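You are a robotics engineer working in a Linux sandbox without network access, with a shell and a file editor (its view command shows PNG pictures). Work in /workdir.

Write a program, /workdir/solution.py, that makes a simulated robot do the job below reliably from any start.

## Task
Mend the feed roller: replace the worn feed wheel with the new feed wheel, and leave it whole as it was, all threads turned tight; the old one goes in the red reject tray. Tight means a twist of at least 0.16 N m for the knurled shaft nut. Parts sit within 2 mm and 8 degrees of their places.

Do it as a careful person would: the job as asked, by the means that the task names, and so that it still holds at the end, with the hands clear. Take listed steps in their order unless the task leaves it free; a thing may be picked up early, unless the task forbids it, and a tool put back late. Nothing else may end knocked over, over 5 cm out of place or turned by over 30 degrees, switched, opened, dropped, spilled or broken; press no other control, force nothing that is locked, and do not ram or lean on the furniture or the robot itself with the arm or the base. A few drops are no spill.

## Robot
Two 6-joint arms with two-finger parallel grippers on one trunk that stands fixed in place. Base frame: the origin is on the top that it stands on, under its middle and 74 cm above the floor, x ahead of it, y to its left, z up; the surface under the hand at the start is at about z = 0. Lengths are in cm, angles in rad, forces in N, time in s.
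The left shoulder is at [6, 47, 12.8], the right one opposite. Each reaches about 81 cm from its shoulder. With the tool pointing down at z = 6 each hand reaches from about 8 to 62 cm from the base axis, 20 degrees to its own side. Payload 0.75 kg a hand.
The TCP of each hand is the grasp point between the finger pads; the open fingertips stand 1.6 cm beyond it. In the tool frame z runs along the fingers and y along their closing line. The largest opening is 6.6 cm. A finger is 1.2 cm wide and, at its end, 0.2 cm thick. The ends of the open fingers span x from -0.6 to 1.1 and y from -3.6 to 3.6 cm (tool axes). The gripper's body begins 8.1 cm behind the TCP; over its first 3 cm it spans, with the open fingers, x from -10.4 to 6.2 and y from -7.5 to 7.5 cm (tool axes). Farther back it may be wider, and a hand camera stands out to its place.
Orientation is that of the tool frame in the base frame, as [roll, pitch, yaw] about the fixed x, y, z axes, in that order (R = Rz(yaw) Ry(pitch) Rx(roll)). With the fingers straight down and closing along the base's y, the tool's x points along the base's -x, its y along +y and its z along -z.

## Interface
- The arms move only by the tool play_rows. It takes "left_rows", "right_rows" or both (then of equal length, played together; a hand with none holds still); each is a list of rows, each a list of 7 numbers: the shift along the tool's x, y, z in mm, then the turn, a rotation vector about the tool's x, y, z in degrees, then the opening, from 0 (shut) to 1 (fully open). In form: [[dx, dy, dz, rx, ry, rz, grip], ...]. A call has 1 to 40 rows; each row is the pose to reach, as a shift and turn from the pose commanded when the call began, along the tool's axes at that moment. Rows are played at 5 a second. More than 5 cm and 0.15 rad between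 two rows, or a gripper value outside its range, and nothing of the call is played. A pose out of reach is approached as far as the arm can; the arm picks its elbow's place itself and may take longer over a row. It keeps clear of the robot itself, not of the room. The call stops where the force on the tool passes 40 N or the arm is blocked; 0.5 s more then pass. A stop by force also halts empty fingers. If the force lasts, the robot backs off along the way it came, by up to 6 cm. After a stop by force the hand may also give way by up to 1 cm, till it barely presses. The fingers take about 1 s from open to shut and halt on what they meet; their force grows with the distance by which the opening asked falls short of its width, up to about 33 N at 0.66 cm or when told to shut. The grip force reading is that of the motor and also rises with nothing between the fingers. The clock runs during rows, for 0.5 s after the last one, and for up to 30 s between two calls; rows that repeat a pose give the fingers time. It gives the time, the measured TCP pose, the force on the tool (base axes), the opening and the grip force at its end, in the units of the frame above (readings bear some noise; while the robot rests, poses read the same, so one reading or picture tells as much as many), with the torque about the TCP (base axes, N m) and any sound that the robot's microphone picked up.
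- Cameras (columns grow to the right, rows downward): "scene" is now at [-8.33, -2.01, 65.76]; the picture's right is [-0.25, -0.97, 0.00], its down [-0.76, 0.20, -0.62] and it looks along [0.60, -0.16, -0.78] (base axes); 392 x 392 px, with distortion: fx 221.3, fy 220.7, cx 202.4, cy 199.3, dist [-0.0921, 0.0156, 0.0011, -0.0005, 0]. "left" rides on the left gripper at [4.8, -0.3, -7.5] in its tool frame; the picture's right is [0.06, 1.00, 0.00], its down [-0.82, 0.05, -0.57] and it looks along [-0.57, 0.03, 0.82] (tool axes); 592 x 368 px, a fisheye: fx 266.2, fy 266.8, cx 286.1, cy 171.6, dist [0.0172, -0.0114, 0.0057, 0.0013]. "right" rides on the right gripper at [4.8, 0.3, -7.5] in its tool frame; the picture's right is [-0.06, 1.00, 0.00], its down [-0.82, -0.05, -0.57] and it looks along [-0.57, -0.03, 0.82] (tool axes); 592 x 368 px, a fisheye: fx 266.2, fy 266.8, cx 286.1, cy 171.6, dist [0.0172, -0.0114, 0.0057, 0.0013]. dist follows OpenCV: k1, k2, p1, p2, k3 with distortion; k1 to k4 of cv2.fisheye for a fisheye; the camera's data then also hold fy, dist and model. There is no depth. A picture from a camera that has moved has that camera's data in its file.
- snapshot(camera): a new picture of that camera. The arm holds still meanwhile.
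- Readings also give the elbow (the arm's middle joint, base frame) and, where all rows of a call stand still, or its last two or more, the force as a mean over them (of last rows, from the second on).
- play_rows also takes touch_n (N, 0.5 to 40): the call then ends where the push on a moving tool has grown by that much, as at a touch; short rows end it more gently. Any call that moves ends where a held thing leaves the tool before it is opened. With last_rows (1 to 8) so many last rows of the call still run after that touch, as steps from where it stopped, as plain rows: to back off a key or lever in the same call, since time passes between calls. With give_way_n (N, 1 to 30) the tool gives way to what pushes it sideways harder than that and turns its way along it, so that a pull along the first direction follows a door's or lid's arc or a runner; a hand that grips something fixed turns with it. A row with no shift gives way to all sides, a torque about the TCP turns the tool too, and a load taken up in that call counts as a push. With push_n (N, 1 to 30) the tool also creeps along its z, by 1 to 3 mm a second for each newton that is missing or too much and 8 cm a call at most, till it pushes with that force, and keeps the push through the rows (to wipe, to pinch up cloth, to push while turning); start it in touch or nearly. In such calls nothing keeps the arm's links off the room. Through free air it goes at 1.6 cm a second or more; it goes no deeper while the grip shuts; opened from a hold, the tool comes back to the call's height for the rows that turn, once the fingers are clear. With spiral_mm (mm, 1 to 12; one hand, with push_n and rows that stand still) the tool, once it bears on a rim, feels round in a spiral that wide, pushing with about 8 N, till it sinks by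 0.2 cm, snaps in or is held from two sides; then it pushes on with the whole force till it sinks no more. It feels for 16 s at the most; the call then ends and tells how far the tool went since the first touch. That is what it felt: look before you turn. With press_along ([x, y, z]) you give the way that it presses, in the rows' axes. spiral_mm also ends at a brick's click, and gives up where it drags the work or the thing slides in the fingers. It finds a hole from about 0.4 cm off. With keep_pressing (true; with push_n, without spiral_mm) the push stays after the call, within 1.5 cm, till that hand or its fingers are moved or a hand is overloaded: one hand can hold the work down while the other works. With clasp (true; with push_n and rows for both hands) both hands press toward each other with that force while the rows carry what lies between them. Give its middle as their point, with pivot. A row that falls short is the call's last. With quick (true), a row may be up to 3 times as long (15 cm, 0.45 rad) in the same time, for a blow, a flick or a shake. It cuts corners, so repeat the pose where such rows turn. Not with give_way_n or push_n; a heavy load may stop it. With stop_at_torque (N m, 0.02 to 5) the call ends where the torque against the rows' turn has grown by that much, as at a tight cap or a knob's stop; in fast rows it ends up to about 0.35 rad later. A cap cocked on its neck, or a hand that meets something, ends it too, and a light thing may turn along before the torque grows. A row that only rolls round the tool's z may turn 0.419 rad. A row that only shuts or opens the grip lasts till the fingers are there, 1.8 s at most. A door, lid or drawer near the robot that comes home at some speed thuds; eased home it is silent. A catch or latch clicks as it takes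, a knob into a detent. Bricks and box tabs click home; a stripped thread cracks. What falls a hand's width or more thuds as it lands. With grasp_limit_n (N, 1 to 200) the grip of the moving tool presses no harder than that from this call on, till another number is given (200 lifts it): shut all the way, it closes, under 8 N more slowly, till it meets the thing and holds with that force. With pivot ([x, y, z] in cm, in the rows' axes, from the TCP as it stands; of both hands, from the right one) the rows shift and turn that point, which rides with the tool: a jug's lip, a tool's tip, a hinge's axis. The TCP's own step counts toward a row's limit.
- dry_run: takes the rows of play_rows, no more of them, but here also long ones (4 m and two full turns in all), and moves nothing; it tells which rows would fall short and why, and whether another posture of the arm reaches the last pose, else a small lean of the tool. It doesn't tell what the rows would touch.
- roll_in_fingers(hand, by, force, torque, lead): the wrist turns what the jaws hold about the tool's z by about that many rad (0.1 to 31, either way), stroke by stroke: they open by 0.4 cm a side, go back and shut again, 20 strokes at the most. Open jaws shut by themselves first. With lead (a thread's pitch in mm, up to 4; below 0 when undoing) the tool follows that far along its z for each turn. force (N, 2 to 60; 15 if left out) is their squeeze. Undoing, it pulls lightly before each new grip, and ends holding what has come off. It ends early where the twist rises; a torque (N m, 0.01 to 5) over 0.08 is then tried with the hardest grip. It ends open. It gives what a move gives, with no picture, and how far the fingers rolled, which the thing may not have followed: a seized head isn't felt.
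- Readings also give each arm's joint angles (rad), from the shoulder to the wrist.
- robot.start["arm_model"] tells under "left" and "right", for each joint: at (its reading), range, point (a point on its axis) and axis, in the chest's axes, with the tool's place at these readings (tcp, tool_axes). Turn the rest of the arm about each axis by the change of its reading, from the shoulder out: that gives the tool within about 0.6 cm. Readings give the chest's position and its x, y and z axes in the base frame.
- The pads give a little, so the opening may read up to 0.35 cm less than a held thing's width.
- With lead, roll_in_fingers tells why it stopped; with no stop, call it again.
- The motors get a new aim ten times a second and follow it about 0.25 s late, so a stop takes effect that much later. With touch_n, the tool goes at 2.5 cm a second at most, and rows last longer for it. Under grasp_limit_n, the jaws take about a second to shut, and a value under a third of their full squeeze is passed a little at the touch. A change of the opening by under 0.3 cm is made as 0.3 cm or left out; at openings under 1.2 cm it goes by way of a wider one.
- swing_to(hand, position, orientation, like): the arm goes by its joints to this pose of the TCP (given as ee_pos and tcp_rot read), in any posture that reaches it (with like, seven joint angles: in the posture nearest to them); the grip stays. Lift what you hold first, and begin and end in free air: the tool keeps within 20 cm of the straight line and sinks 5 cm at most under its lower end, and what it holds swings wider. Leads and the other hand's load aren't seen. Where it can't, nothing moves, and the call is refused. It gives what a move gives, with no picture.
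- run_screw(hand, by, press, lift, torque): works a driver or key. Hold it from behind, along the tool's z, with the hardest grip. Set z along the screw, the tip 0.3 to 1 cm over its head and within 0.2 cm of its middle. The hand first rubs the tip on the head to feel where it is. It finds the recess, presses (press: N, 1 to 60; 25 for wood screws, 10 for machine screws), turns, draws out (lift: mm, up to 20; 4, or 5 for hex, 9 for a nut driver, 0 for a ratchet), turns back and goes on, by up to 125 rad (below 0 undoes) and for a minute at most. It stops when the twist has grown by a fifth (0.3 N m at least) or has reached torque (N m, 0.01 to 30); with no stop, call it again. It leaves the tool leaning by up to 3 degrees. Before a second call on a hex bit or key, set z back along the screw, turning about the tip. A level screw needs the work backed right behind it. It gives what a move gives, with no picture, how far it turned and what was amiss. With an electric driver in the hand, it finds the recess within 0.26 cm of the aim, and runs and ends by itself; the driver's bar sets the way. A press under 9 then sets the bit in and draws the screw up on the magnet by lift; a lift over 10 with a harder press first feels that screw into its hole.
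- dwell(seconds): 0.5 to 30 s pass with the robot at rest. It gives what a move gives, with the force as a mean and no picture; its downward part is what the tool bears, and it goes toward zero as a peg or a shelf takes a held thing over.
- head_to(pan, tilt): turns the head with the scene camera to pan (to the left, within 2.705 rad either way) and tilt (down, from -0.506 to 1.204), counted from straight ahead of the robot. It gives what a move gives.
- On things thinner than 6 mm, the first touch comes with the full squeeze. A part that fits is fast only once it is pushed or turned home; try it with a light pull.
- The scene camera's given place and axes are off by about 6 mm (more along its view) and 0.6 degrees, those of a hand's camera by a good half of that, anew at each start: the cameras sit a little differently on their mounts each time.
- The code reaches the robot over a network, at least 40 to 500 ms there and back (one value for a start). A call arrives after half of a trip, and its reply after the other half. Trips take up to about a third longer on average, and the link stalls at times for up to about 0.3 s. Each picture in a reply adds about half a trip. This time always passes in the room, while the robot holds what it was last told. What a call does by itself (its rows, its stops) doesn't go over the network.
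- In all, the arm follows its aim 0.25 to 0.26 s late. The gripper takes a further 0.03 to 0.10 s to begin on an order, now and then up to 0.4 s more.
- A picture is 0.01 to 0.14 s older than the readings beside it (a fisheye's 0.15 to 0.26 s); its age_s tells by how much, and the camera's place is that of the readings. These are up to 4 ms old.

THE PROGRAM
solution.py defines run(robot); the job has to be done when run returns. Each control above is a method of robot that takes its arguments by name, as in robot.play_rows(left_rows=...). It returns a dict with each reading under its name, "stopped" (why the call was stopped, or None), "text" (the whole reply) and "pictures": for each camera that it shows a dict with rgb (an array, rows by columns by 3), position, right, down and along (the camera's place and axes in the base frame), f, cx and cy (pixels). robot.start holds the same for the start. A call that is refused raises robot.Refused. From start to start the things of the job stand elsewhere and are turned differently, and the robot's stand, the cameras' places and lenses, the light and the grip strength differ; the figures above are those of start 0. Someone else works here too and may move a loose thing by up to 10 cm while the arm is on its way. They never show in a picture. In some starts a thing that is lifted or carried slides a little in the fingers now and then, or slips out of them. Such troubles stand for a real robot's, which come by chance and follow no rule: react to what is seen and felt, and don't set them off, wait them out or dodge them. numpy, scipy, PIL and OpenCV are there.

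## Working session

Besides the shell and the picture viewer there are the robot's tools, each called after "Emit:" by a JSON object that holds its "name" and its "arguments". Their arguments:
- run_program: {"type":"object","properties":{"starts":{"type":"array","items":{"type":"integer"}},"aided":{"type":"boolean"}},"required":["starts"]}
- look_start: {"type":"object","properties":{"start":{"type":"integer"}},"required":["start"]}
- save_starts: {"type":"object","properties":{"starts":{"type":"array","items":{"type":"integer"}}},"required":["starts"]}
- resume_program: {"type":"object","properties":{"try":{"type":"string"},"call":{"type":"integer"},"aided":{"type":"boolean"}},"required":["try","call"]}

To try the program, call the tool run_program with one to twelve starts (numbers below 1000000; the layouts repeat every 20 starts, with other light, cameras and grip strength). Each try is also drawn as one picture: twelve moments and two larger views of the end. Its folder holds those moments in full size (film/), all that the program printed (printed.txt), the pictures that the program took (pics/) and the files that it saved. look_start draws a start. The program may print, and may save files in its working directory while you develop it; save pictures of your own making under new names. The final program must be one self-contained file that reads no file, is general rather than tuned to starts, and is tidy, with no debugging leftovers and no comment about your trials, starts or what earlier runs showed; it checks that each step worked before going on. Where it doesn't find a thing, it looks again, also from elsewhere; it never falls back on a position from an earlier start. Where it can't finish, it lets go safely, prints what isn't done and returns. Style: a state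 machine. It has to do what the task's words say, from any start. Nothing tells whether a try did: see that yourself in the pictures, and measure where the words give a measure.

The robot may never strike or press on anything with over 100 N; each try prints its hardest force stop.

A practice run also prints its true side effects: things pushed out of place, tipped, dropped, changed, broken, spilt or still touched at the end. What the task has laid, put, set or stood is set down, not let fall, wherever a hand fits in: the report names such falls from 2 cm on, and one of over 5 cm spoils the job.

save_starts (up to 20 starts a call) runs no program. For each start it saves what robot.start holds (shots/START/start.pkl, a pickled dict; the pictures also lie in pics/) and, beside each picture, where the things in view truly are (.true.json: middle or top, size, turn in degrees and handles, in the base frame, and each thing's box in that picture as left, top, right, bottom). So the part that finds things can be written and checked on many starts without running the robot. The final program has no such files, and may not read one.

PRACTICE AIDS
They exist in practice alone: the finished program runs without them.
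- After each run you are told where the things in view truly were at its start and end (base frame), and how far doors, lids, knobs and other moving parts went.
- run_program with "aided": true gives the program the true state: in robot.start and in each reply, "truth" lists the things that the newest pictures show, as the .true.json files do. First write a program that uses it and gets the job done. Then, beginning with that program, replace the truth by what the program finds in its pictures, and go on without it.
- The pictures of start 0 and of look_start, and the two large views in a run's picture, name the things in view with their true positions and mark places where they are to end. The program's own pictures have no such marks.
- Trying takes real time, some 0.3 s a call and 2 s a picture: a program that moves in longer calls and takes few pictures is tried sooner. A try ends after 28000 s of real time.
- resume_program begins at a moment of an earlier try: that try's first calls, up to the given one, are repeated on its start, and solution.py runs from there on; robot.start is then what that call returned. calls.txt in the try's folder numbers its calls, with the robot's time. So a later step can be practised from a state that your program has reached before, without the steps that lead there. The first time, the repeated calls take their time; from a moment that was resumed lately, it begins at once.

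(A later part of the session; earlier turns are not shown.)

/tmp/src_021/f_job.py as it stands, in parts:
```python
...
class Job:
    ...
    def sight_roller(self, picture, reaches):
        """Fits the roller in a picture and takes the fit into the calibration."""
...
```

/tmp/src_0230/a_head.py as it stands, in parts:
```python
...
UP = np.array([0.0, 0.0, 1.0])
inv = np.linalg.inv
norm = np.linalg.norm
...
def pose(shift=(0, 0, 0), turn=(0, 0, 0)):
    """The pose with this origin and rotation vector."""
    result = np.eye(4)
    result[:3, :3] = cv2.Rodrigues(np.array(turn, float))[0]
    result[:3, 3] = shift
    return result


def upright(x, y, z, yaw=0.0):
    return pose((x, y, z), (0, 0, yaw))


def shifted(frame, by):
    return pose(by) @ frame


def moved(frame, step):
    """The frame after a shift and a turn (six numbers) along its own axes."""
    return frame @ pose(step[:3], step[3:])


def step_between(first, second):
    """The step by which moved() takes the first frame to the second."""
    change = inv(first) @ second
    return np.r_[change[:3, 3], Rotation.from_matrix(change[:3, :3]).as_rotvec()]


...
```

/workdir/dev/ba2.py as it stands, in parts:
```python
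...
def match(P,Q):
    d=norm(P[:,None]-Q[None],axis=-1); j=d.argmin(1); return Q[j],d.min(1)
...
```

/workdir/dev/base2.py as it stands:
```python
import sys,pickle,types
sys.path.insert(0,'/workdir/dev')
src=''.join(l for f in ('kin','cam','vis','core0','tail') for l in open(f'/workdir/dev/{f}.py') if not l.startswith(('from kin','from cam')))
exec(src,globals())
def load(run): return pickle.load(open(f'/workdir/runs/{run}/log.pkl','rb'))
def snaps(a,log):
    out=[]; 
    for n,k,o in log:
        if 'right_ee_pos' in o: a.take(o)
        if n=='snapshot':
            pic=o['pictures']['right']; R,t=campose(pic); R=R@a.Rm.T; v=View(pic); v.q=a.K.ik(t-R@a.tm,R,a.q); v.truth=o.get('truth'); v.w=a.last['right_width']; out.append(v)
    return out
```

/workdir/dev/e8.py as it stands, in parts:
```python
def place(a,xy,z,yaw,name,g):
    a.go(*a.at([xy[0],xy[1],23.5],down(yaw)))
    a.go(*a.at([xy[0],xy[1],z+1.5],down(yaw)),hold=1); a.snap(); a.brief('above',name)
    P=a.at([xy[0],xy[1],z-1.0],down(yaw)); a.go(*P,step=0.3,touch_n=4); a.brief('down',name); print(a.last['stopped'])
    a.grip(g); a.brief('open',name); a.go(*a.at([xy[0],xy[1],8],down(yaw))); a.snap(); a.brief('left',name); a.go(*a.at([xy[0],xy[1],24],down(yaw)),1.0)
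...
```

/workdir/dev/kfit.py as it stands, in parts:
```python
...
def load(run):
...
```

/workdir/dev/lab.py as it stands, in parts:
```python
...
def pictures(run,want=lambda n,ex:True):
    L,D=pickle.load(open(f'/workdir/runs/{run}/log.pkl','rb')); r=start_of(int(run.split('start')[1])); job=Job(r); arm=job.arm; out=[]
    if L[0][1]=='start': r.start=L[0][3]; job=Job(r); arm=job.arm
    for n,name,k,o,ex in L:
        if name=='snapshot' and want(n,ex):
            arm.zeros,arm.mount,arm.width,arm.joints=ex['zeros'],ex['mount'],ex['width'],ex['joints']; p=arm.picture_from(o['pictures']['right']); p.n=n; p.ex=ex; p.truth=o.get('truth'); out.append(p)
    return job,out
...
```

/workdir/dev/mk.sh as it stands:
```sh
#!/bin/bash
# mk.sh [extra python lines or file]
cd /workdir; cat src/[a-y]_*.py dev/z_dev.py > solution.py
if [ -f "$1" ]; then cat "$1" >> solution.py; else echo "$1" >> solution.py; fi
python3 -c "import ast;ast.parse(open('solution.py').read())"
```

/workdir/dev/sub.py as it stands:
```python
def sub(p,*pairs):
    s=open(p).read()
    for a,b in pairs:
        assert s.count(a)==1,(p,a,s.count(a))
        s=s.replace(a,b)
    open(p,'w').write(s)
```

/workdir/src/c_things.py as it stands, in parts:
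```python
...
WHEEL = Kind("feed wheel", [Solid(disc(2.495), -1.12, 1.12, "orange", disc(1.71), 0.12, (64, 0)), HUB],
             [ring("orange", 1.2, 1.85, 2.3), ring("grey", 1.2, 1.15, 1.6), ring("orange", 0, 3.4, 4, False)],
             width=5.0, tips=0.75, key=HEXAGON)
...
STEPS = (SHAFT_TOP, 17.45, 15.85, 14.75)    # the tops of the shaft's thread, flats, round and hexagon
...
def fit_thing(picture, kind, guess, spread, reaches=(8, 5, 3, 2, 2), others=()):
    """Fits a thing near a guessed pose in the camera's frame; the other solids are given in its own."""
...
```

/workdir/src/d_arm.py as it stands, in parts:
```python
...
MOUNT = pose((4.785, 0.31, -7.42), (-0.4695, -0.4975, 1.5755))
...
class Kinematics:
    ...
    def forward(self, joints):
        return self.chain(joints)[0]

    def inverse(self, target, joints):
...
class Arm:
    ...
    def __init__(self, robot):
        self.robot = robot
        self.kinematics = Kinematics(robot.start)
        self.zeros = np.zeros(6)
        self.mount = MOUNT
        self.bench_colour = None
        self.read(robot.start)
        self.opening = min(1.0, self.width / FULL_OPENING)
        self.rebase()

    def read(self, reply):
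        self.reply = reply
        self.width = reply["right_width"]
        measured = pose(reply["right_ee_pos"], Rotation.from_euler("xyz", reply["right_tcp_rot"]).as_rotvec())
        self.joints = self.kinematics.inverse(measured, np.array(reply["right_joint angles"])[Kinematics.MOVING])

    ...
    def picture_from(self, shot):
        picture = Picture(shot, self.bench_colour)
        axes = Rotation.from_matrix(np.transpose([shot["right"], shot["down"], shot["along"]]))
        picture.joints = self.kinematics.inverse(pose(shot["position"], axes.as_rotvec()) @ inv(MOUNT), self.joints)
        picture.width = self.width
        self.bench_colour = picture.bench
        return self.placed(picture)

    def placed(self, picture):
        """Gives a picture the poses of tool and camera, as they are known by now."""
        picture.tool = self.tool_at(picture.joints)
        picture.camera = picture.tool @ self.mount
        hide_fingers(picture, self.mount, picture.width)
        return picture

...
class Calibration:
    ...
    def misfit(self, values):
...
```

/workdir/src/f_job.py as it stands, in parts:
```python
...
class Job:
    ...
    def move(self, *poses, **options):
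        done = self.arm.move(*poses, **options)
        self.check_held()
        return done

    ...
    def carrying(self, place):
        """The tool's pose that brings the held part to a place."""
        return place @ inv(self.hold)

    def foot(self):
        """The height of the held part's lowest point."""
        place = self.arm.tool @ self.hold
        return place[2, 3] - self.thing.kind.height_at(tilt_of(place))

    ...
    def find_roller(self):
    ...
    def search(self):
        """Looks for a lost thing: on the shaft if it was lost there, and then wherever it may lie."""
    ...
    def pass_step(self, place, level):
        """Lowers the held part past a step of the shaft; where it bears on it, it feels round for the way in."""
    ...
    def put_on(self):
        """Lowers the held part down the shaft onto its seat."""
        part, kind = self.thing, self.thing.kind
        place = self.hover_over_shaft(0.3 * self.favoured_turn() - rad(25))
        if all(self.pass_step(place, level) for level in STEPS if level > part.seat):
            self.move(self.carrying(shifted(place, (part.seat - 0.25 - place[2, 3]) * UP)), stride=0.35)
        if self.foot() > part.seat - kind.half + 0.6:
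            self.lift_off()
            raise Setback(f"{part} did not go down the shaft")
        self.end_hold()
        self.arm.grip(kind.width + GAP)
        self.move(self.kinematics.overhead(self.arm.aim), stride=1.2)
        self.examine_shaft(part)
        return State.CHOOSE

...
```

```bash
cd /workdir; awk '$1>=255 && $1<=335' runs/041_start46/dev.txt | cut -c1-230
```

```text
259   shut F [-11.1, -7.6, 1.8] Mz 0.0 w 4.86 
260 == DISCARD the worn feed wheel t=481.0 real=71
260   plan [ 41.98 -29.73   2.98] turn 60 lean 0 cost 0.21 room 1.49
264   hold True [0.07 0.02 1.19] crooked 0.6 part [  2.69 -15.41   7.92] yaw 81.2 tilt 0.6 F [0.5, 0.4, 1.5] Mz 0.0 w 4.86  err [ 0.09 -0.01  0.22] yawerr 0.2 ttilt 0
266   end_hold part [  2.7  -15.45   1.77] yaw 80.6 tilt 0.7 F [-2.4, -0.4, 18.1] Mz 0.01 w 4.86  err [0.2  0.05 0.17] yawerr -0.4 ttilt 0
270   fits ['worn feed wheel 1.00/34/1.00/L0.93'] [  2.64 -15.3    1.53] yaw 80.6 tilt 0.0 err [ 0.14  0.2  -0.07] yawerr -0.4 ttilt 0
270 == FETCH the feed wheel t=497.9 real=88
270   plan [34.63 -2.95  2.23] turn -27 lean 0 cost 0.12 room 2.00
274   fits ['feed wheel 0.89/72/0.89/L0.94'] [-4.89 11.42  1.04] yaw 0.1 tilt 0.0 err [ 0.11  0.02 -0.16] yawerr 12.1 ttilt 0
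276   shut F [-0.3, -0.8, 6.8] Mz -0.04 w 4.76 
277 == PUT_ON the feed wheel t=511.7 real=99
281   hold True [0.35 0.02 0.48] crooked 0.5 part [-0.03 -0.32 21.31] yaw -11.9 tilt 0.6 F [4.7, 4.5, 2.1] Mz -0.02 w 4.76  err [-0.13 -0.02  0.31] yawerr 0.1 ttilt 0
281   sight 0.93 83
283   step 18.4 True part [-0.04  0.07 19.03] yaw 0.2 tilt 0.1 F [4.9, 3.4, 1.6] Mz 0.0 w 4.76  err [-0.04 -0.03  0.33] yawerr 0.2 ttilt 1
284   step 17.45 True part [-0.02  0.05 18.21] yaw 0.2 tilt 0.1 F [4.9, 5.1, 0.6] Mz 0.0 w 4.76  err [-0.12 -0.05  0.31] yawerr 0.2 ttilt 1
285   step 15.85 True part [ 0.06 -0.08 16.46] yaw -0.1 tilt 0.2 F [-0.5, 2.8, 1.9] Mz -0.05 w 4.76  err [-0.04 -0.08  0.26] yawerr -0.1 ttilt 1
286   step 14.75 True part [-0.04 -0.02 15.27] yaw -0.1 tilt 0.2 F [0.0, 0.0, 2.1] Mz 0.02 w 4.76  err [-0.04 -0.02  0.27] yawerr -0.1 ttilt 1
288 !! SETBACK the feed wheel did not go down the shaft
288 == PUT_ON the feed wheel t=533.8 real=127
292   hold True [0.35 0.02 0.47] crooked 0.8 part [-0.04 -0.04 21.04] yaw -1.0 tilt 0.3 F [4.9, 4.6, 2.4] Mz -0.02 w 4.76  err [-0.14 -0.04  0.24] yawerr -1.0 ttilt 1
292   sight 0.91 86
294   step 18.4 True part [-0.02 -0.04 19.25] yaw -0.0 tilt 0.1 F [4.3, 4.3, 1.0] Mz 0.02 w 4.76  err [-0.12 -0.04  0.25] yawerr -1.0 ttilt 1
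295   step 17.45 True part [-0.04  0.02 18.31] yaw 0.1 tilt 0.1 F [3.6, 4.2, 1.1] Mz -0.01 w 4.76  err [-0.04 -0.08  0.21] yawerr -0.9 ttilt 1
296   step 15.85 True part [ 0.02 -0.1  16.44] yaw 0.1 tilt 0.4 F [2.6, 2.0, 1.0] Mz 0.04 w 4.76  err [-0.08 -0.    0.24] yawerr -0.9 ttilt 1
297   step 14.75 True part [-0.03 -0.02 15.41] yaw -0.0 tilt 0.1 F [0.5, -0.6, 2.0] Mz 0.05 w 4.76  err [-0.03 -0.02  0.31] yawerr -1.0 ttilt 1
299 !! SETBACK the feed wheel did not go down the shaft
299 == PARK the feed wheel t=553.7 real=150
299   plan [18.13 -9.67  1.7 ] turn 0 lean 0 cost 0.74 room 2.00
303   hold True [0.34 0.02 0.48] crooked 0.6 part [-21.42   4.48   7.68] yaw 29.1 tilt 1.1 F [0.4, -0.5, 1.8] Mz -0.01 w 4.76  err [-0.02 -0.02  0.18] yawerr 0.1 ttilt 1
305   end_hold part [-21.3    4.38   1.39] yaw 29.0 tilt 1.1 F [-1.5, -5.6, 13.8] Mz -0.01 w 4.76  err [-0.    0.08  0.19] yawerr -0.0 ttilt 1
309   fits ['feed wheel 0.94/73/0.94/L0.95'] [-21.25   4.45   1.09] yaw 29.0 tilt 0.1 err [ 0.05  0.15 -0.11] yawerr -0.0 ttilt 0
309 == FETCH the feed wheel t=570.4 real=169
309   plan [ 17.86 -10.01   2.24] turn 107 lean 0 cost 0.16 room 2.00
312   fits ['feed wheel 0.85/69/0.85/L0.95'] [-21.38   4.41   1.03] yaw 29.0 tilt 0.1 err [-0.08  0.11 -0.17] yawerr -0.0 ttilt 0
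315   shut F [-0.1, -0.5, 0.0] Mz 0.01 w 4.91 
316 == PUT_ON the feed wheel t=585.3 real=180
321   hold True [0.41 0.02 0.85] crooked 0.3 part [-0.33  0.07 21.45] yaw 179.8 tilt 0.5 F [5.6, 4.8, 0.2] Mz -0.01 w 4.91  err [-0.13  0.07  0.25] yawerr -0.2 ttilt 0
321   sight 0.93 79
323   step 18.4 True part [ 0.05 -0.02 18.95] yaw 179.9 tilt 0.2 F [4.9, 4.9, 1.6] Mz 0.03 w 4.91  err [-0.05  0.08  0.25] yawerr -0.1 ttilt 0
324   step 17.45 True part [-0.01 -0.02 18.22] yaw 179.9 tilt 0.2 F [4.0, 3.3, 0.1] Mz 0.0 w 4.91  err [-0.01  0.08  0.22] yawerr -0.1 ttilt 0
325   step 15.85 True part [-0.03  0.07 16.47] yaw 179.9 tilt 0.3 F [2.8, 4.2, 0.7] Mz -0.01 w 4.91  err [-0.03  0.07  0.27] yawerr -0.1 ttilt 0
327   step 14.75 True part [-0.03  0.06 15.16] yaw 179.9 tilt 0.2 F [-3.3, 0.1, -3.1] Mz -0.05 w 4.91  err [-0.03  0.06  0.26] yawerr -0.1 ttilt 0
328   end_hold part [ 0.01  0.14 10.2 ] yaw -180.0 tilt 0.9 F [-1.0, 0.4, 20.1] Mz -0.09 w 4.91  err [0.01 0.14 0.2 ] yawerr 0.0 ttilt 1
334   sight 0.73 78
334   fits ['feed wheel 0.72/51/0.72/L0.94', 'feed wheel 0.06/5/0.06/L0.03'] [ 0.01 -0.03  9.56] yaw 0.0 tilt 0.4 err [ 0.01 -0.03 -0.04] yawerr 0.0 ttilt 0
334 == FETCH the spacer t=621.3 real=216
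334   plan [ 13.94 -24.14   1.98] turn -160 lean 0 cost 0.09 room 2.00
```

```bash
cd /workdir && grep -l "did not go down" runs/0[2-4]*/dev.txt | tr '\n' ' '; echo; cat > /tmp/q.py <<'E'
import re,glob
for f in sorted(glob.glob('/workdir/runs/03[3-6]*/dev.txt')+glob.glob('/workdir/runs/041*/dev.txt')):
    st='';out=[]
    for l in open(f):
        if ' == ' in l: st=l.split('==')[1].split(' t=')[0].strip()
        if st=='PUT_ON the feed wheel':
            m=re.search(r'hold True \[(.*?)\].*err \[(.*?)\]',l)
            if m: out.append(f"h{m[1].split()[2]} e{m[2].split()[2]}")
            m=re.search(r'end_hold part \[(.*?)\].*F \[(.*?)\].*err \[(.*?)\]',l)
            if m: out.append(f"true {float(m[1].split()[2])-float(m[3].split()[2]):.2f} F{m[2].split()[2]} |")
    print(f.split('/')[-2],*out)
E
python /tmp/q.py
```

```text
runs/024_start27/dev.txt runs/036_start120/dev.txt runs/041_start46/dev.txt 
033_start104
034_start104
035_start105
035_start107 h1. e-0.07 true 9.90 F15.1 | h2.24 e-0.02 true 13.60 F9.7 |
035_start109 h0.96 e0.05 true 9.80 F16.8 | h0.99 e0. true 13.60 F14.2 |
035_start111
035_start112
035_start114
035_start118 h1.05 e0.02 true 9.80 F16.4 | h1.16 e-0.05 true 13.60 F12.1 |
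035_start119
035_start120
035_start121
035_start138
035_start139
036_start105 h1.01 e0.05 true 9.80 F16.2 | true 1.20 F2.0 | h0.82 e-0.01 true 13.60 F11.7 |
036_start111 h1. e-0.02 true 10.00 F19.3 | h1. e0.01 true 13.60 F14.5 |
036_start112 h1.21 e-0.01 true 9.80 F17.2 | h1.07 e-0.03 true 13.60 F8.1 |
036_start114 h0.97 e0.03 true 9.90 F16.8 | h1.04 e-0.01 true 13.60 F14.7 |
036_start119 h1.03 e-0.02 true 9.70 F14.6 | h1.12 e-0.01 true 13.60 F14.9 |
036_start120 h0.92 e0.07 true 9.90 F16.0 | h1.03 e-0.03 h1.17 e0. true 13.60 F13.7 |
036_start121 h1.44 e0.01 true 9.60 F13.8 | h1.08 e-0.02 true 13.60 F14.4 |
036_start122 h1.03 e-0.01 true 9.80 F18.8 | h1.04 e-0.04 true 13.60 F14.5 |
036_start123 h0.97 e0.15 true 9.80 F16.7 | h0.95 e0.11 true 13.60 F15.3 |
036_start126 h1.12 e0.05 true 9.60 F8.2 | h1.06 e-0.03 true 13.70 F8.1 |
036_start138 h1.04 e0. true 9.90 F16.4 | h0.96 e0.02 true 13.60 F15.4 |
036_start139 h0.96 e0.07 true 9.90 F17.1 | h1.13 e-0.03 true 13.60 F10.7 |
041_start46 h0.48 e0.31 h0.47 e0.24 h0.85 e0.25 true 10.00 F20.1 | h0.69 e0.31 true 13.60 F17.5 |
```

```bash
cd /workdir && grep -E "cal|hold True|fits|sight" runs/038_start46/dev.txt | head -40 | sed -E 's/F \[.*\] Mz//' | cut -c1-200; grep -E "did not go down" -B8 runs/036_start120/dev.txt | cut -c1-200
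```

```text
14   sight 0.69 69
17   sight 0.73 82
21   sight 0.76 102
24   sight 0.84 63
27   sight 0.85 88
31   sight 0.79 143
34   sight 0.89 98
37   sight 0.77 69
37   cal [-0.0, 0.0, -0.012, 0.001, 0.024, -0.013, 0.074, -0.304, -0.976, 0.007, -0.0, 0.001, -1.071, -0.532, 0.016]
40   fits ['reject tray 0.84/51/0.84/L1.00', 'reject tray 0.49/30/0.49/L0.76'] [  2.72 -15.37   1.24] yaw 104.1 tilt 0.0 err [ 0.12  0.03 -0.26] yawerr 0.1 ttilt 0
43   fits ['feed wheel 0.91/80/0.91/L0.98', 'feed wheel 0.90/79/0.90/L0.98'] [-4.9  11.4   1.08] yaw 0.1 tilt 0.1 err [ 0.1   0.   -0.12] yawerr 12.1 ttilt 0
88   hold True [-0.02  0.01  1.05] crooked 2.8 part [-13.4    2.42   7.18] yaw -126.4 tilt 2.4  -0.03 w 2.9  err [0.1  0.02 0.18] yawerr 0.0 ttilt 0
94   fits ['nut 0.58/29/0.58/L1.00'] [-13.38   2.53   0.65] yaw -126.4 tilt 0.0 err [ 0.12  0.13 -0.05] yawerr 0.0 ttilt 0
102   hold True [0.32 0.02 1.2 ] crooked 0.2 part [-11.29 -11.72   7.54] yaw 39.2 tilt 0.1  0.0 w 2.89  err [ 0.11 -0.02  0.34] yawerr 0.2 ttilt 0
108   fits ['sprocket 0.94/127/0.94/L0.89', 'upturned sprocket 0.32/43/0.32/L0.89'] [-11.18 -11.47   0.85] yaw 39.5 tilt 0.1 err [0.22 0.13 0.05] yawerr 0.5 ttilt 0
120   sight 0.71 105
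120   fits ['bearing 0.85/55/0.85/L0.91', 'bearing 0.09/6/0.09/L0.48'] [-0.02 -0.   15.4 ] yaw -0.0 tilt 0.5 err [-0.02 -0.   -0.  ] yawerr 1.0 ttilt 0
131   hold True [0.28 0.07 0.96] crooked 0.9 part [-17.56  -5.47   7.23] yaw 34.2 tilt 0.6  0.03 w 3.15  err [-0.06  0.03  0.33] yawerr -2.8 ttilt 0
137   fits ['bearing 0.92/77/0.92/L0.94'] [-17.26  -5.59   0.55] yaw 33.6 tilt 0.0 err [ 0.04  0.11 -0.05] yawerr -3.4 ttilt 0
148   hold True [0.23 0.03 0.85] crooked 0.7 part [-15.39  10.35   7.82] yaw 63.3 tilt 1.0  0.02 w 4.86  err [ 0.01 -0.05  0.22] yawerr 0.3 ttilt 0
154   fits ['feed wheel 0.93/74/0.93/L0.98'] [-15.26  10.55   1.11] yaw 62.7 tilt 0.1 err [ 0.04  0.15 -0.09] yawerr -0.3 ttilt 0
165   sight 0.92 87
165   fits ['spacer 0.12/5/0.12/L0.21', 'spacer 0.07/3/0.07/L0.02'] NONE
169   fits [] NONE
169   fits [] NONE
176   fits [] NONE
176   fits [] NONE
182   fits [] NONE
182   fits [] NONE
192   fits [] NONE
192   fits [] NONE
195   fits ['spacer 0.24/12/0.21/L0.19', 'spacer 0.07/3/0.05/L0.32'] NONE
195   fits ['spacer 0.97/32/0.84/L0.36', 'spacer 0.96/26/0.81/L0.44'] [-6.17 16.01  1.19] yaw -1.1 tilt 89.1 err [ 0.03  0.11 -0.21] yawerr -0.1 ttilt 90
198   fits ['spacer 0.22/10/0.18/L0.20', 'spacer 0.11/4/0.07/L0.19'] NONE
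198   fits ['spacer 1.00/36/0.82/L0.55', 'spacer 1.00/31/0.82/L0.56'] [-6.35 16.09  1.1 ] yaw -0.7 tilt 88.7 err [-0.15  0.19 -0.3 ] yawerr 0.3 ttilt 90
202   fits ['spacer 0.26/14/0.24/L0.27', 'spacer 0.04/2/0.04/L0.34'] NONE
202   fits ['spacer 0.97/32/0.84/L0.48', 'spacer 0.91/21/0.81/L0.55'] [-6.18 15.98  1.27] yaw -1.4 tilt 89.8 err [ 0.02  0.08 -0.13] yawerr -0.4 ttilt 90
207   fits ['spacer 0.36/20/0.36/L0.65', 'spacer 0.06/2/0.03/L0.41'] NONE
207   fits ['spacer 1.00/50/1.00/L0.33', 'spacer 0.88/42/0.88/L0.62'] [-6.38 15.9   1.26] yaw -0.4 tilt 89.9 err [-0.18 -0.   -0.14] yawerr 0.6 ttilt 90
210   fits ['spacer 0.26/14/0.24/L0.26', 'spacer 0.07/3/0.05/L0.37'] NONE
225   shut F [-1.6, 0.6, 17.9] Mz 0.01 w 4.88 
226 == PUT_ON the feed wheel t=456.4 real=490
229   hold True [0.16 0.01 1.03] crooked 0.3 part [-0.12 -0.12 22.17] yaw 0.3 tilt 1.0 F [0.5, 1.9, 0.8] Mz 0.0 w 4.88  err [ 0.08  0.08 -0.03] yawerr 0.3 ttilt 1
229   sight 0.98 65
231   step 18.4 True part [-0.03  0.02 19.22] yaw -0.1 tilt 0.1 F [3.8, 2.9, 0.4] Mz -0.02 w 4.88  err [0.07 0.12 0.02] yawerr 0.9 ttilt 0
233   step 17.45 True part [ 0.04 -0.1  17.97] yaw -0.3 tilt 0.2 F [-2.0, -0.4, -2.4] Mz -0.01 w 4.88  err [0.04 0.1  0.17] yawerr -2.3 ttilt 0
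234   step 15.85 True part [-0.04  0.03 16.44] yaw 0.3 tilt 0.1 F [0.7, -0.3, 1.3] Mz 0.0 w 4.88  err [0.06 0.03 0.14] yawerr -2.7 ttilt 0
235   step 14.75 True part [ 0.01  0.08 15.43] yaw -0.1 tilt 0.1 F [1.1, 0.9, 1.6] Mz -0.01 w 4.88  err [0.01 0.08 0.13] yawerr -3.1 ttilt 1
237 !! SETBACK the feed wheel did not go down the shaft
```

```bash
cd /workdir && cat > /tmp/q.py <<'E'
import re,glob,numpy as np,pickle
rows=[]
for f in sorted(glob.glob('/workdir/runs/03[0-8]*/dev.txt')):
    T=open(f).read(); m=re.search(r'cal (\[.*\])',T)
    if not m: continue
    cal=eval(m[1]); H=[];L=[];st=''
    for l in T.split('\n'):
        if ' == ' in l: st=l.split('==')[1].split()[0]
        m=re.search(r'hold True.*err \[(.*?)\]',l)
        if m and st in('PARK','DISCARD'): H.append(float(m[1].split()[2]))
        m=re.search(r'fits.*err \[(.*?)\]',l)
        if m and st in('PARK','DISCARD','FETCH'): L.append(float(m[1].split()[2]))
    if len(H)>2: rows.append((cal[8],f.split('/')[-2],cal[6],cal[7],np.median(H),np.median(L),cal[:6]))
for r in sorted(rows): print(f'{r[1]:14s} mount {r[2]:5.2f} {r[3]:5.2f} {r[0]:5.2f} held {r[4]:5.2f} lying {r[5]:5.2f}')
E
python /tmp/q.py | paste - - 
```

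```text
038_start46    mount  0.07 -0.30 -0.98 held  0.28 lying -0.05	036_start123   mount  0.07 -0.20 -0.90 held  0.07 lying -0.05
038_start41    mount  0.26  0.27 -0.72 held -0.02 lying -0.03	036_start122   mount  0.06 -0.25 -0.64 held -0.05 lying -0.04
036_start138   mount -0.29 -0.00 -0.56 held  0.01 lying -0.02	035_start138   mount -0.28  0.01 -0.55 held -0.05 lying -0.04
035_start105   mount -0.04  0.11 -0.48 held -0.05 lying -0.07	036_start105   mount -0.02  0.12 -0.47 held -0.04 lying -0.04
038_start47    mount -0.03  0.44 -0.46 held  0.12 lying -0.01	035_start139   mount -0.10  0.28 -0.41 held -0.06 lying -0.03
036_start139   mount -0.09  0.28 -0.41 held -0.04 lying -0.03	035_start112   mount -0.27  0.17 -0.36 held -0.03 lying -0.02
036_start112   mount -0.27  0.17 -0.36 held  0.01 lying -0.04	035_start114   mount -0.09  0.20 -0.28 held -0.08 lying -0.04
036_start114   mount -0.08  0.21 -0.28 held -0.06 lying -0.04	035_start118   mount  0.17 -0.38 -0.27 held -0.06 lying -0.03
037_start25    mount -0.11  0.18 -0.13 held -0.07 lying -0.02	037_start30    mount -0.01  0.15  0.01 held -0.07 lying -0.02
035_start107   mount  0.07  0.26  0.04 held -0.05 lying -0.03	036_start119   mount -0.34  0.09  0.05 held -0.06 lying -0.03
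035_start119   mount -0.34  0.09  0.06 held -0.08 lying -0.04	038_start48    mount  0.17 -0.58  0.20 held -0.06 lying -0.07
035_start121   mount -0.11 -0.25  0.24 held -0.06 lying -0.03	036_start121   mount -0.11 -0.26  0.25 held -0.02 lying -0.02
037_start24    mount  0.24  0.03  0.31 held -0.04 lying -0.01	036_start111   mount  0.26 -0.10  0.45 held -0.05 lying -0.03
035_start111   mount  0.25 -0.10  0.45 held -0.06 lying -0.05	036_start126   mount  0.07 -0.00  0.45 held -0.07 lying -0.03
035_start109   mount -0.08 -0.11  0.50 held  0.02 lying -0.03	036_start120   mount -0.18  0.07  0.73 held  0.04 lying -0.03
035_start120   mount -0.17  0.07  0.73 held -0.07 lying -0.08	
```

```bash
cd /workdir && cat > /tmp/q.py <<'E'
exec(open('/workdir/dev/lab.py').read())
for run in ['038_start46','036_start123','036_start120']:
    job,P=pictures(run,lambda n,ex:ex['state'] in('PARK','FETCH','PUT_ON','SEARCH'))
    print(run, P[0].focal, P[0].middle, P[0].distortion)
    out=[]
    for p in P:
        for t in p.truth:
            if t['name']=='feed wheel' and t['tilt']<3:
                R=p.ex['roller']; base=[q for q in p.truth if q['name']=='wheel spacer' and abs(q['centre'][2]-7.6)<0.1]
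                c=np.array(t['centre'])
                if c[2]>3 and norm(c[:2]-R[:2,3])<2 and c[2]<15: continue
                g=inv(p.camera)@upright(*c,0); d=norm(g[:3,3])
                if d>25: continue
                f=fit_thing(p,WHEEL,g,(1,1,1,0.02,0.02),(14,8,5,3,2,2))
                if f.support>0.8 and f.count>30: out.append((d,(p.camera@f.pose)[2,3]-c[2],p.camera[2,3],p.n))
    print('  '.join(f'd{d:.0f} z{z:.0f} {e:.2f}' for d,e,z,n in sorted(out)))
E
python /tmp/q.py
```

```text
038_start46 [266.2 266.8] [286.1 171.6] [ 0.001  0.006 -0.011  0.017  1.   ]
d10 z16 -0.12  d16 z16 -0.13  d18 z18 -0.17  d18 z19 -0.12  d18 z19 -0.17  d18 z19 -0.14  d18 z19 -0.12  d19 z19 -0.14  d19 z19 -0.16  d19 z19 -0.12  d20 z18 -0.14  d20 z19 -0.19  d20 z19 -0.12  d20 z19 -0.14  d20 z19 -0.10  d21 z19 -0.19  d22 z23 -0.32  d23 z16 -0.19  d23 z16 -0.23
036_start123 [266.2 266.8] [286.1 171.6] [ 0.001  0.006 -0.011  0.017  1.   ]
d23 z17 -0.16
036_start120 [266.2 266.8] [286.1 171.6] [ 0.001  0.006 -0.011  0.017  1.   ]
d9 z30 -0.06  d9 z16 0.00  d15 z16 -0.03  d15 z16 -0.03  d15 z16 -0.04  d18 z15 -0.13  d18 z15 -0.16  d19 z16 0.03  d20 z16 -0.09  d20 z16 -0.04  d20 z18 -0.05
```

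```bash
cd /workdir && cat > /tmp/q.py <<'E'
exec(open('/workdir/dev/lab.py').read())
for run in ['038_start46','038_start47','036_start123','036_start120','036_start105']:
    L,D=pickle.load(open(f'/workdir/runs/{run}/log.pkl','rb')); out=[]
    prev=None
    for n,name,k,o,ex in L:
        if name in('snapshot','start'):
            s=o['pictures']['right']; r=o if 'right_ee_pos' in o else prev
            T=pose(r["right_ee_pos"], Rotation.from_euler("xyz", r["right_tcp_rot"]).as_rotvec())
            C=pose(s["position"], Rotation.from_matrix(np.transpose([s["right"], s["down"], s["along"]])).as_rotvec())
            out.append(step_between(MOUNT,inv(T)@C))
        if 'right_ee_pos' in o: prev=o
    out=np.array(out); print(run,out.mean(0),out.std(0), list(L[14][3].keys())[:6])
E
python /tmp/q.py
```

```text
038_start46 [-0.02  -0.054  0.384 -0.001  0.    -0.001] [0.035 0.025 0.019 0.001 0.001 0.001] ['stopped', 'taken', 'truth', 'pictures']
038_start47 [-0.031 -0.132  0.026  0.    -0.001 -0.002] [0.031 0.031 0.02  0.001 0.001 0.001] ['stopped', 'time', 'left_ee_pos', 'left_tcp_rot', 'left_wrist_force', 'left_mean force']
036_start123 [-0.072 -0.042  0.183 -0.    -0.001 -0.001] [0.041 0.026 0.021 0.001 0.001 0.001] ['stopped', 'time', 'left_ee_pos', 'left_tcp_rot', 'left_wrist_force', 'left_mean force']
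036_start120 [-0.067 -0.038  0.001  0.001 -0.001 -0.001] [0.043 0.026 0.022 0.001 0.001 0.001] ['stopped', 'time', 'left_ee_pos', 'left_tcp_rot', 'left_wrist_force', 'left_mean force']
036_start105 [ 0.007  0.004  0.021  0.001 -0.001 -0.002] [0.036 0.024 0.016 0.001 0.001 0.001] ['stopped', 'taken', 'truth', 'pictures']
```

```bash
cd /workdir && cat > /tmp/q.py <<'E'
exec(open('/workdir/dev/lab.py').read())
def given(r,s):
    T=pose(r["right_ee_pos"], Rotation.from_euler("xyz", r["right_tcp_rot"]).as_rotvec())
    C=pose(s["position"], Rotation.from_matrix(np.transpose([s["right"], s["down"], s["along"]])).as_rotvec())
    return step_between(MOUNT,inv(T)@C)
A=[]
for f in sorted(glob.glob('/workdir/shots/*/start.pkl')):
    r=pickle.load(open(f,'rb')); A.append(given(r,r['pictures']['right']))
A=np.array(A); print(A.mean(0),A.std(0),abs(A).max(0)); print(A[:,:3].T.round(2))
for run in ['038_start46','038_start47','036_start123','036_start120','036_start105','036_start111','036_start112']:
    L,D=pickle.load(open(f'/workdir/runs/{run}/log.pkl','rb')); out=[]; prev=None; oj=[]
    job=None
    for n,name,k,o,ex in L:
        if name in('snapshot','start'):
            r=o if 'right_ee_pos' in o else prev
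            out.append(given(r,o['pictures']['right']))
        if 'right_ee_pos' in o: prev=o
    out=np.array(out); print(run,'first-mean',(out[0]-out.mean(0))*[1,1,1,10,10,10],'five',(out[:5].mean(0)-out.mean(0))*[1,1,1,10,10,10])
print(prev['right_ee_pos'],prev['right_tcp_rot'],prev['right_joint angles']); s=L[0][3]['pictures']['right']; print({k:v for k,v in s.items() if k!='rgb'})
E
python /tmp/q.py
```

```text
[-0.015 -0.005  0.01   0.    -0.    -0.001] [0.04  0.035 0.032 0.001 0.001 0.001] [0.088 0.083 0.066 0.002 0.002 0.004]
[[-0.01  0.02 -0.03  0.   -0.06  0.02  0.04 -0.06  0.03 -0.08 -0.02 -0.07 -0.02 -0.07  0.01  0.02  0.02  0.01  0.01 -0.09]
 [ 0.    0.    0.03 -0.01  0.02 -0.   -0.   -0.08 -0.05  0.02  0.02  0.04 -0.07  0.03  0.02 -0.08 -0.01  0.02  0.01 -0.01]
 [ 0.01  0.04  0.04  0.03 -0.01 -0.01  0.01 -0.04 -0.01  0.01  0.05  0.02 -0.06  0.02  0.04 -0.01  0.07 -0.02  0.04 -0.02]]
038_start46 first-mean [-0.062  0.018 -0.028  0.01   0.007  0.003] five [-0.004  0.004 -0.004  0.006 -0.002  0.001]
038_start47 first-mean [ 0.049  0.011  0.013 -0.021  0.002  0.003] five [ 0.006 -0.008 -0.004 -0.001  0.003  0.003]
036_start123 first-mean [-0.011  0.03   0.001 -0.009  0.008  0.009] five [ 0.006  0.024 -0.01   0.002  0.001  0.001]
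036_start120 first-mean [-0.014  0.053  0.    -0.    -0.008 -0.01 ] five [ 0.009  0.001 -0.005 -0.006 -0.001  0.001]
036_start105 first-mean [ 0.012 -0.024  0.003 -0.004 -0.011 -0.004] five [ 0.001 -0.013 -0.013  0.002 -0.001 -0.001]
036_start111 first-mean [-0.032  0.005  0.001 -0.003  0.015 -0.007] five [-0.003  0.013  0.003  0.004  0.008  0.003]
036_start112 first-mean [-0.039  0.038  0.024 -0.011  0.006  0.001] five [ 0.007  0.025  0.016 -0.004  0.002  0.004]
[30.46, -18.92, 33.99] [-3.077, -0.005, 3.091] [0.874, 0.176, 0.0, 0.96, -0.04, 2.059, 0.906]
{'position': array([ 25.8 , -17.66,  41.52]), 'right': array([ 0.06 ,  0.998, -0.009]), 'down': array([ 0.819, -0.044,  0.572]), 'along': array([ 0.571, -0.042, -0.82 ]), 'f': 266.2, 'cx': 286.1, 'cy': 171.6, 'fy': 266.8, 'dist': array([ 0.017, -0.011,  0.006,  0.001]), 'model': 'fisheye', 'age_s': 0.196}
```

```bash
cd /workdir && cat dev/sub.py && cat > /tmp/e.py <<'E'
exec(open('/workdir/dev/sub.py').read())
sub('/workdir/src/d_arm.py',
('''        self.mount = MOUNT
        self.bench_colour = None
''','''        self.mount = MOUNT
        self.given_mounts = []      # the camera's place as each picture gives it, in steps from MOUNT
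        self.bench_colour = None
'''),
('''        picture.joints = self.kinematics.inverse(pose(shot["position"], axes.as_rotvec()) @ inv(MOUNT), self.joints)
''','''        camera = pose(shot["position"], axes.as_rotvec())
        self.given_mounts.append(step_between(self.kinematics.forward(self.joints) @ MOUNT, camera))
        tool = camera @ inv(moved(MOUNT, np.median(self.given_mounts, 0)))
        picture.joints = self.kinematics.inverse(tool, self.joints)
'''))
sub('/workdir/src/f_job.py',
('''        if all(self.pass_step(place, level) for level in STEPS if level > part.seat):
            self.move(self.carrying(shifted(place, (part.seat - 0.25 - place[2, 3]) * UP)), stride=0.35)
        if self.foot() > part.seat - kind.half + 0.6:
''','''        passed = all(self.pass_step(place, level) for level in STEPS if level > part.seat)
        if passed:
            self.move(self.carrying(shifted(place, (part.seat - 0.25 - place[2, 3]) * UP)), stride=0.35)
        if not passed or self.foot() > part.seat - kind.half + 1.2:     # the shaft's end may stop the palm short
'''))
E
python /tmp/e.py; cat > /tmp/q.py <<'E'
exec(open('/workdir/dev/lab.py').read())
from multiprocessing import Pool
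def one(run):
    job,P=pictures(run,lambda n,ex:ex['state'] in('FIND_ROLLER','CALIBRATE')); arm=job.arm; sc=job.scene
    arm.zeros=np.zeros(6); arm.mount=MOUNT
    A=job.pictures+[p for p in P if p.ex['state']=='FIND_ROLLER']; sc.find_roller(A); nf=sum(s[0] is None for s in sc.calibration.sightings); k=0
    for p in P:
        if p.ex['state']=='CALIBRATE': arm.placed(p); k+=sc.sight_roller(p,(24,16,10,6,3,2) if k<3 else (10,6,3,2))
    c=sc.calibration; m=c.misfit(c.values)
    fing=[step_between(MOUNT,inv(s[1]))[:3] for s in c.sightings if s[0] is None]
    return f'{run} fingers {nf} {np.median(fing,0)} seen {k} mount {c.values[6:9]} given {np.median(arm.given_mounts,0)[:3]} misfit {m@m:.0f}'
for r in Pool(2).map(one,sys.argv[1:],1): print(r)
E
python /tmp/q.py 038_start{41,42,43,45,46,47,48} 036_start{123,120,122,105,138,111,126} 037_start{24,25,26,27,28,29,30}
```

```text
def sub(p,*pairs):
    s=open(p).read()
    for a,b in pairs:
        assert s.count(a)==1,(p,a,s.count(a))
        s=s.replace(a,b)
    open(p,'w').write(s)
038_start41 fingers 5 [ 0.276  0.279 -0.723] seen 7 mount [ 0.262  0.273 -0.709] given [0.008 0.013 0.018] misfit 16
038_start42 fingers 4 [-0.238  0.285  0.192] seen 7 mount [-0.218  0.256  0.183] given [ 0.014 -0.067 -0.008] misfit 45
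038_start43 fingers 5 [-0.036  0.066 -0.271] seen 7 mount [-0.05   0.031 -0.283] given [-0.004 -0.05  -0.001] misfit 16
038_start45 fingers 5 [ 0.063 -0.062  0.322] seen 7 mount [ 0.063 -0.061  0.331] given [0.033 0.014 0.033] misfit 20
038_start46 fingers 4 [ 0.055 -0.3   -0.893] seen 7 mount [ 0.058 -0.295 -0.902] given [-0.043 -0.054  0.379] misfit 24
038_start47 fingers 5 [ 0.016  0.431 -0.492] seen 7 mount [-0.024  0.435 -0.479] given [-0.017 -0.122  0.022] misfit 19
038_start48 fingers 5 [ 0.177 -0.584  0.208] seen 7 mount [ 0.169 -0.577  0.201] given [0.02  0.011 0.013] misfit 20
036_start123 fingers 5 [ 0.089 -0.19  -0.86 ] seen 7 mount [ 0.064 -0.193 -0.868] given [-0.085 -0.027  0.191] misfit 20
036_start120 fingers 5 [-0.156  0.101  0.725] seen 7 mount [-0.182  0.073  0.72 ] given [-0.069 -0.036  0.006] misfit 25
036_start122 fingers 5 [ 0.062 -0.199 -0.64 ] seen 7 mount [ 0.077 -0.252 -0.637] given [-0.073 -0.012  0.032] misfit 37
036_start105 fingers 5 [-0.025  0.139 -0.485] seen 7 mount [-0.021  0.119 -0.471] given [ 0.014 -0.006  0.024] misfit 20
036_start138 fingers 5 [-0.229  0.058 -0.563] seen 7 mount [-0.265  0.003 -0.551] given [-0.058  0.02   0.039] misfit 47
036_start111 fingers 5 [ 0.286 -0.072  0.45 ] seen 7 mount [ 0.266 -0.108  0.437] given [-0.013 -0.044 -0.02 ] misfit 18
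036_start126 fingers 4 [0.1   0.014 0.459] seen 7 mount [ 0.072 -0.011  0.448] given [-0.026 -0.054 -0.016] misfit 27
037_start24 fingers 5 [0.272 0.075 0.309] seen 6 mount [0.243 0.031 0.308] given [-0.073  0.007  0.003] misfit 17
037_start25 fingers 5 [-0.117  0.203 -0.139] seen 7 mount [-0.113  0.181 -0.124] given [0.004 0.023 0.015] misfit 18
037_start26 fingers 5 [ 0.05   0.195 -0.249] seen 7 mount [ 0.039  0.147 -0.256] given [ 0.004 -0.046 -0.007] misfit 21
037_start27 fingers 5 [ 0.458  0.293 -0.194] seen 7 mount [ 0.465  0.293 -0.187] given [0.009 0.013 0.015] misfit 16
037_start28 fingers 5 [ 0.212  0.155 -0.52 ] seen 7 mount [ 0.188  0.16  -0.512] given [0.017 0.003 0.026] misfit 17
037_start29 fingers 5 [-0.218 -0.016  0.035] seen 7 mount [-0.268 -0.033  0.037] given [ 0.005 -0.001  0.038] misfit 21
037_start30 fingers 5 [0.022 0.191 0.012] seen 7 mount [-0.007  0.153  0.002] given [-0.049 -0.021 -0.018] misfit 14
```

```bash
cd /workdir && cat src/[a-y]_*.py > /tmp/final.py && awk 'length>120{print FILENAME": "FNR": "length}' /tmp/final.py; python -m pyflakes /tmp/final.py 2>&1 | head; python -m pycodestyle --max-line-length=120 /tmp/final.py 2>&1 | head; python - <<'E'
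import ast,re,collections
src=open('/tmp/final.py').read(); t=ast.parse(src)
names=[n.name for n in ast.walk(t) if isinstance(n,(ast.FunctionDef,ast.ClassDef))]+[x.id for n in t.body if isinstance(n,ast.Assign) for x in n.targets if isinstance(x,ast.Name)]
for n in names:
    if len(re.findall(r'\b'+n+r'\b',src))<2 and not n.startswith('__') and n.upper() not in src: print('unused',n)
L=src.split('\n')
for i,l in enumerate(L):
    if re.match(r'(def|class|@dataclass)',l) and not L[i-1].startswith('@') and (L[i-1] or L[i-2]): print('blank lines before',i+1,l)
    if i>2 and not l and not L[i-1] and not L[i-2]: print('3 blanks',i)
    if l!=l.rstrip(): print('trailing',i+1)
print(len(L))
E
grep -n -B3 -A1 "^# ------" /tmp/final.py | grep -v "^--" | cut -c1-100 | head -50; sed -n '/def grasp_for/,/def fetch/p' /tmp/final.py | tail -5
```

```text
python3.13: No module named pyflakes
python3.13: No module named pycodestyle
3 blanks 990
1816
14-from scipy.optimize import least_squares
15-from scipy.spatial.transform import Rotation
16-
17:# ---------------------------------------------------------------- poses, as 4 x 4 matrices
18-
74-    return norm(first[:2, 3] - second[:2, 3])
75-
76-
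77:# ---------------------------------------------------------------- pictures
78-
183-WOOD = np.array([0.11, 0.27, 4.9])
184-IMAGE_CIRCLE = 280
185-
186:# ---------------------------------------------------------------- shapes, and fitting them to p
187-
322-    return Fit(current, information, int(close.sum()), close.mean(), close.sum() / total)
323-
324-
325:# ---------------------------------------------------------------- the things of the job
326-
519-    return fits
520-
521-
522:# ---------------------------------------------------------------- the bench
523-
629-        return room
630-
631-
632:# ---------------------------------------------------------------- the arm and its hand
633-
989-
990-
991-
992:# ---------------------------------------------------------------- what is known of the workplac
993-
1240-        return [(0.1 * abs(along), apply(self.tray.place, (0, along, 0))[:2]) for along in (0, 
1241-
1242-
1243:# ---------------------------------------------------------------- the job
1244-
            return self.scene.roomiest(across, kind.width + GAP, part), kind.width
        except Setback:
            return self.scene.roomiest(by_faces, 2 * kind.half + GAP, part), 2 * kind.half

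    def fetch(self):
```

```bash
cd /workdir && sed -i '1{/^$/d}' src/e_scene.py && cat src/[a-y]_*.py | sed -n 985,993p && cp -r src /tmp/src_0400 && dev/mk.sh "" && tail -3 solution.py
```

```text
                thing = inv(self.arm.kinematics.forward(joints + values[:6])) @ self.roller_at(values)
            error = weight @ step_between(seen, to_camera @ thing)
            errors.append(error / (1 + error @ error / 20) ** 0.25)
        return np.concatenate(errors)


# ---------------------------------------------------------------- what is known of the workplace


for _v in list(globals().values()):
    if isinstance(_v, type) and _v.__module__ == __name__: _v.__module__ = 'sol'
```

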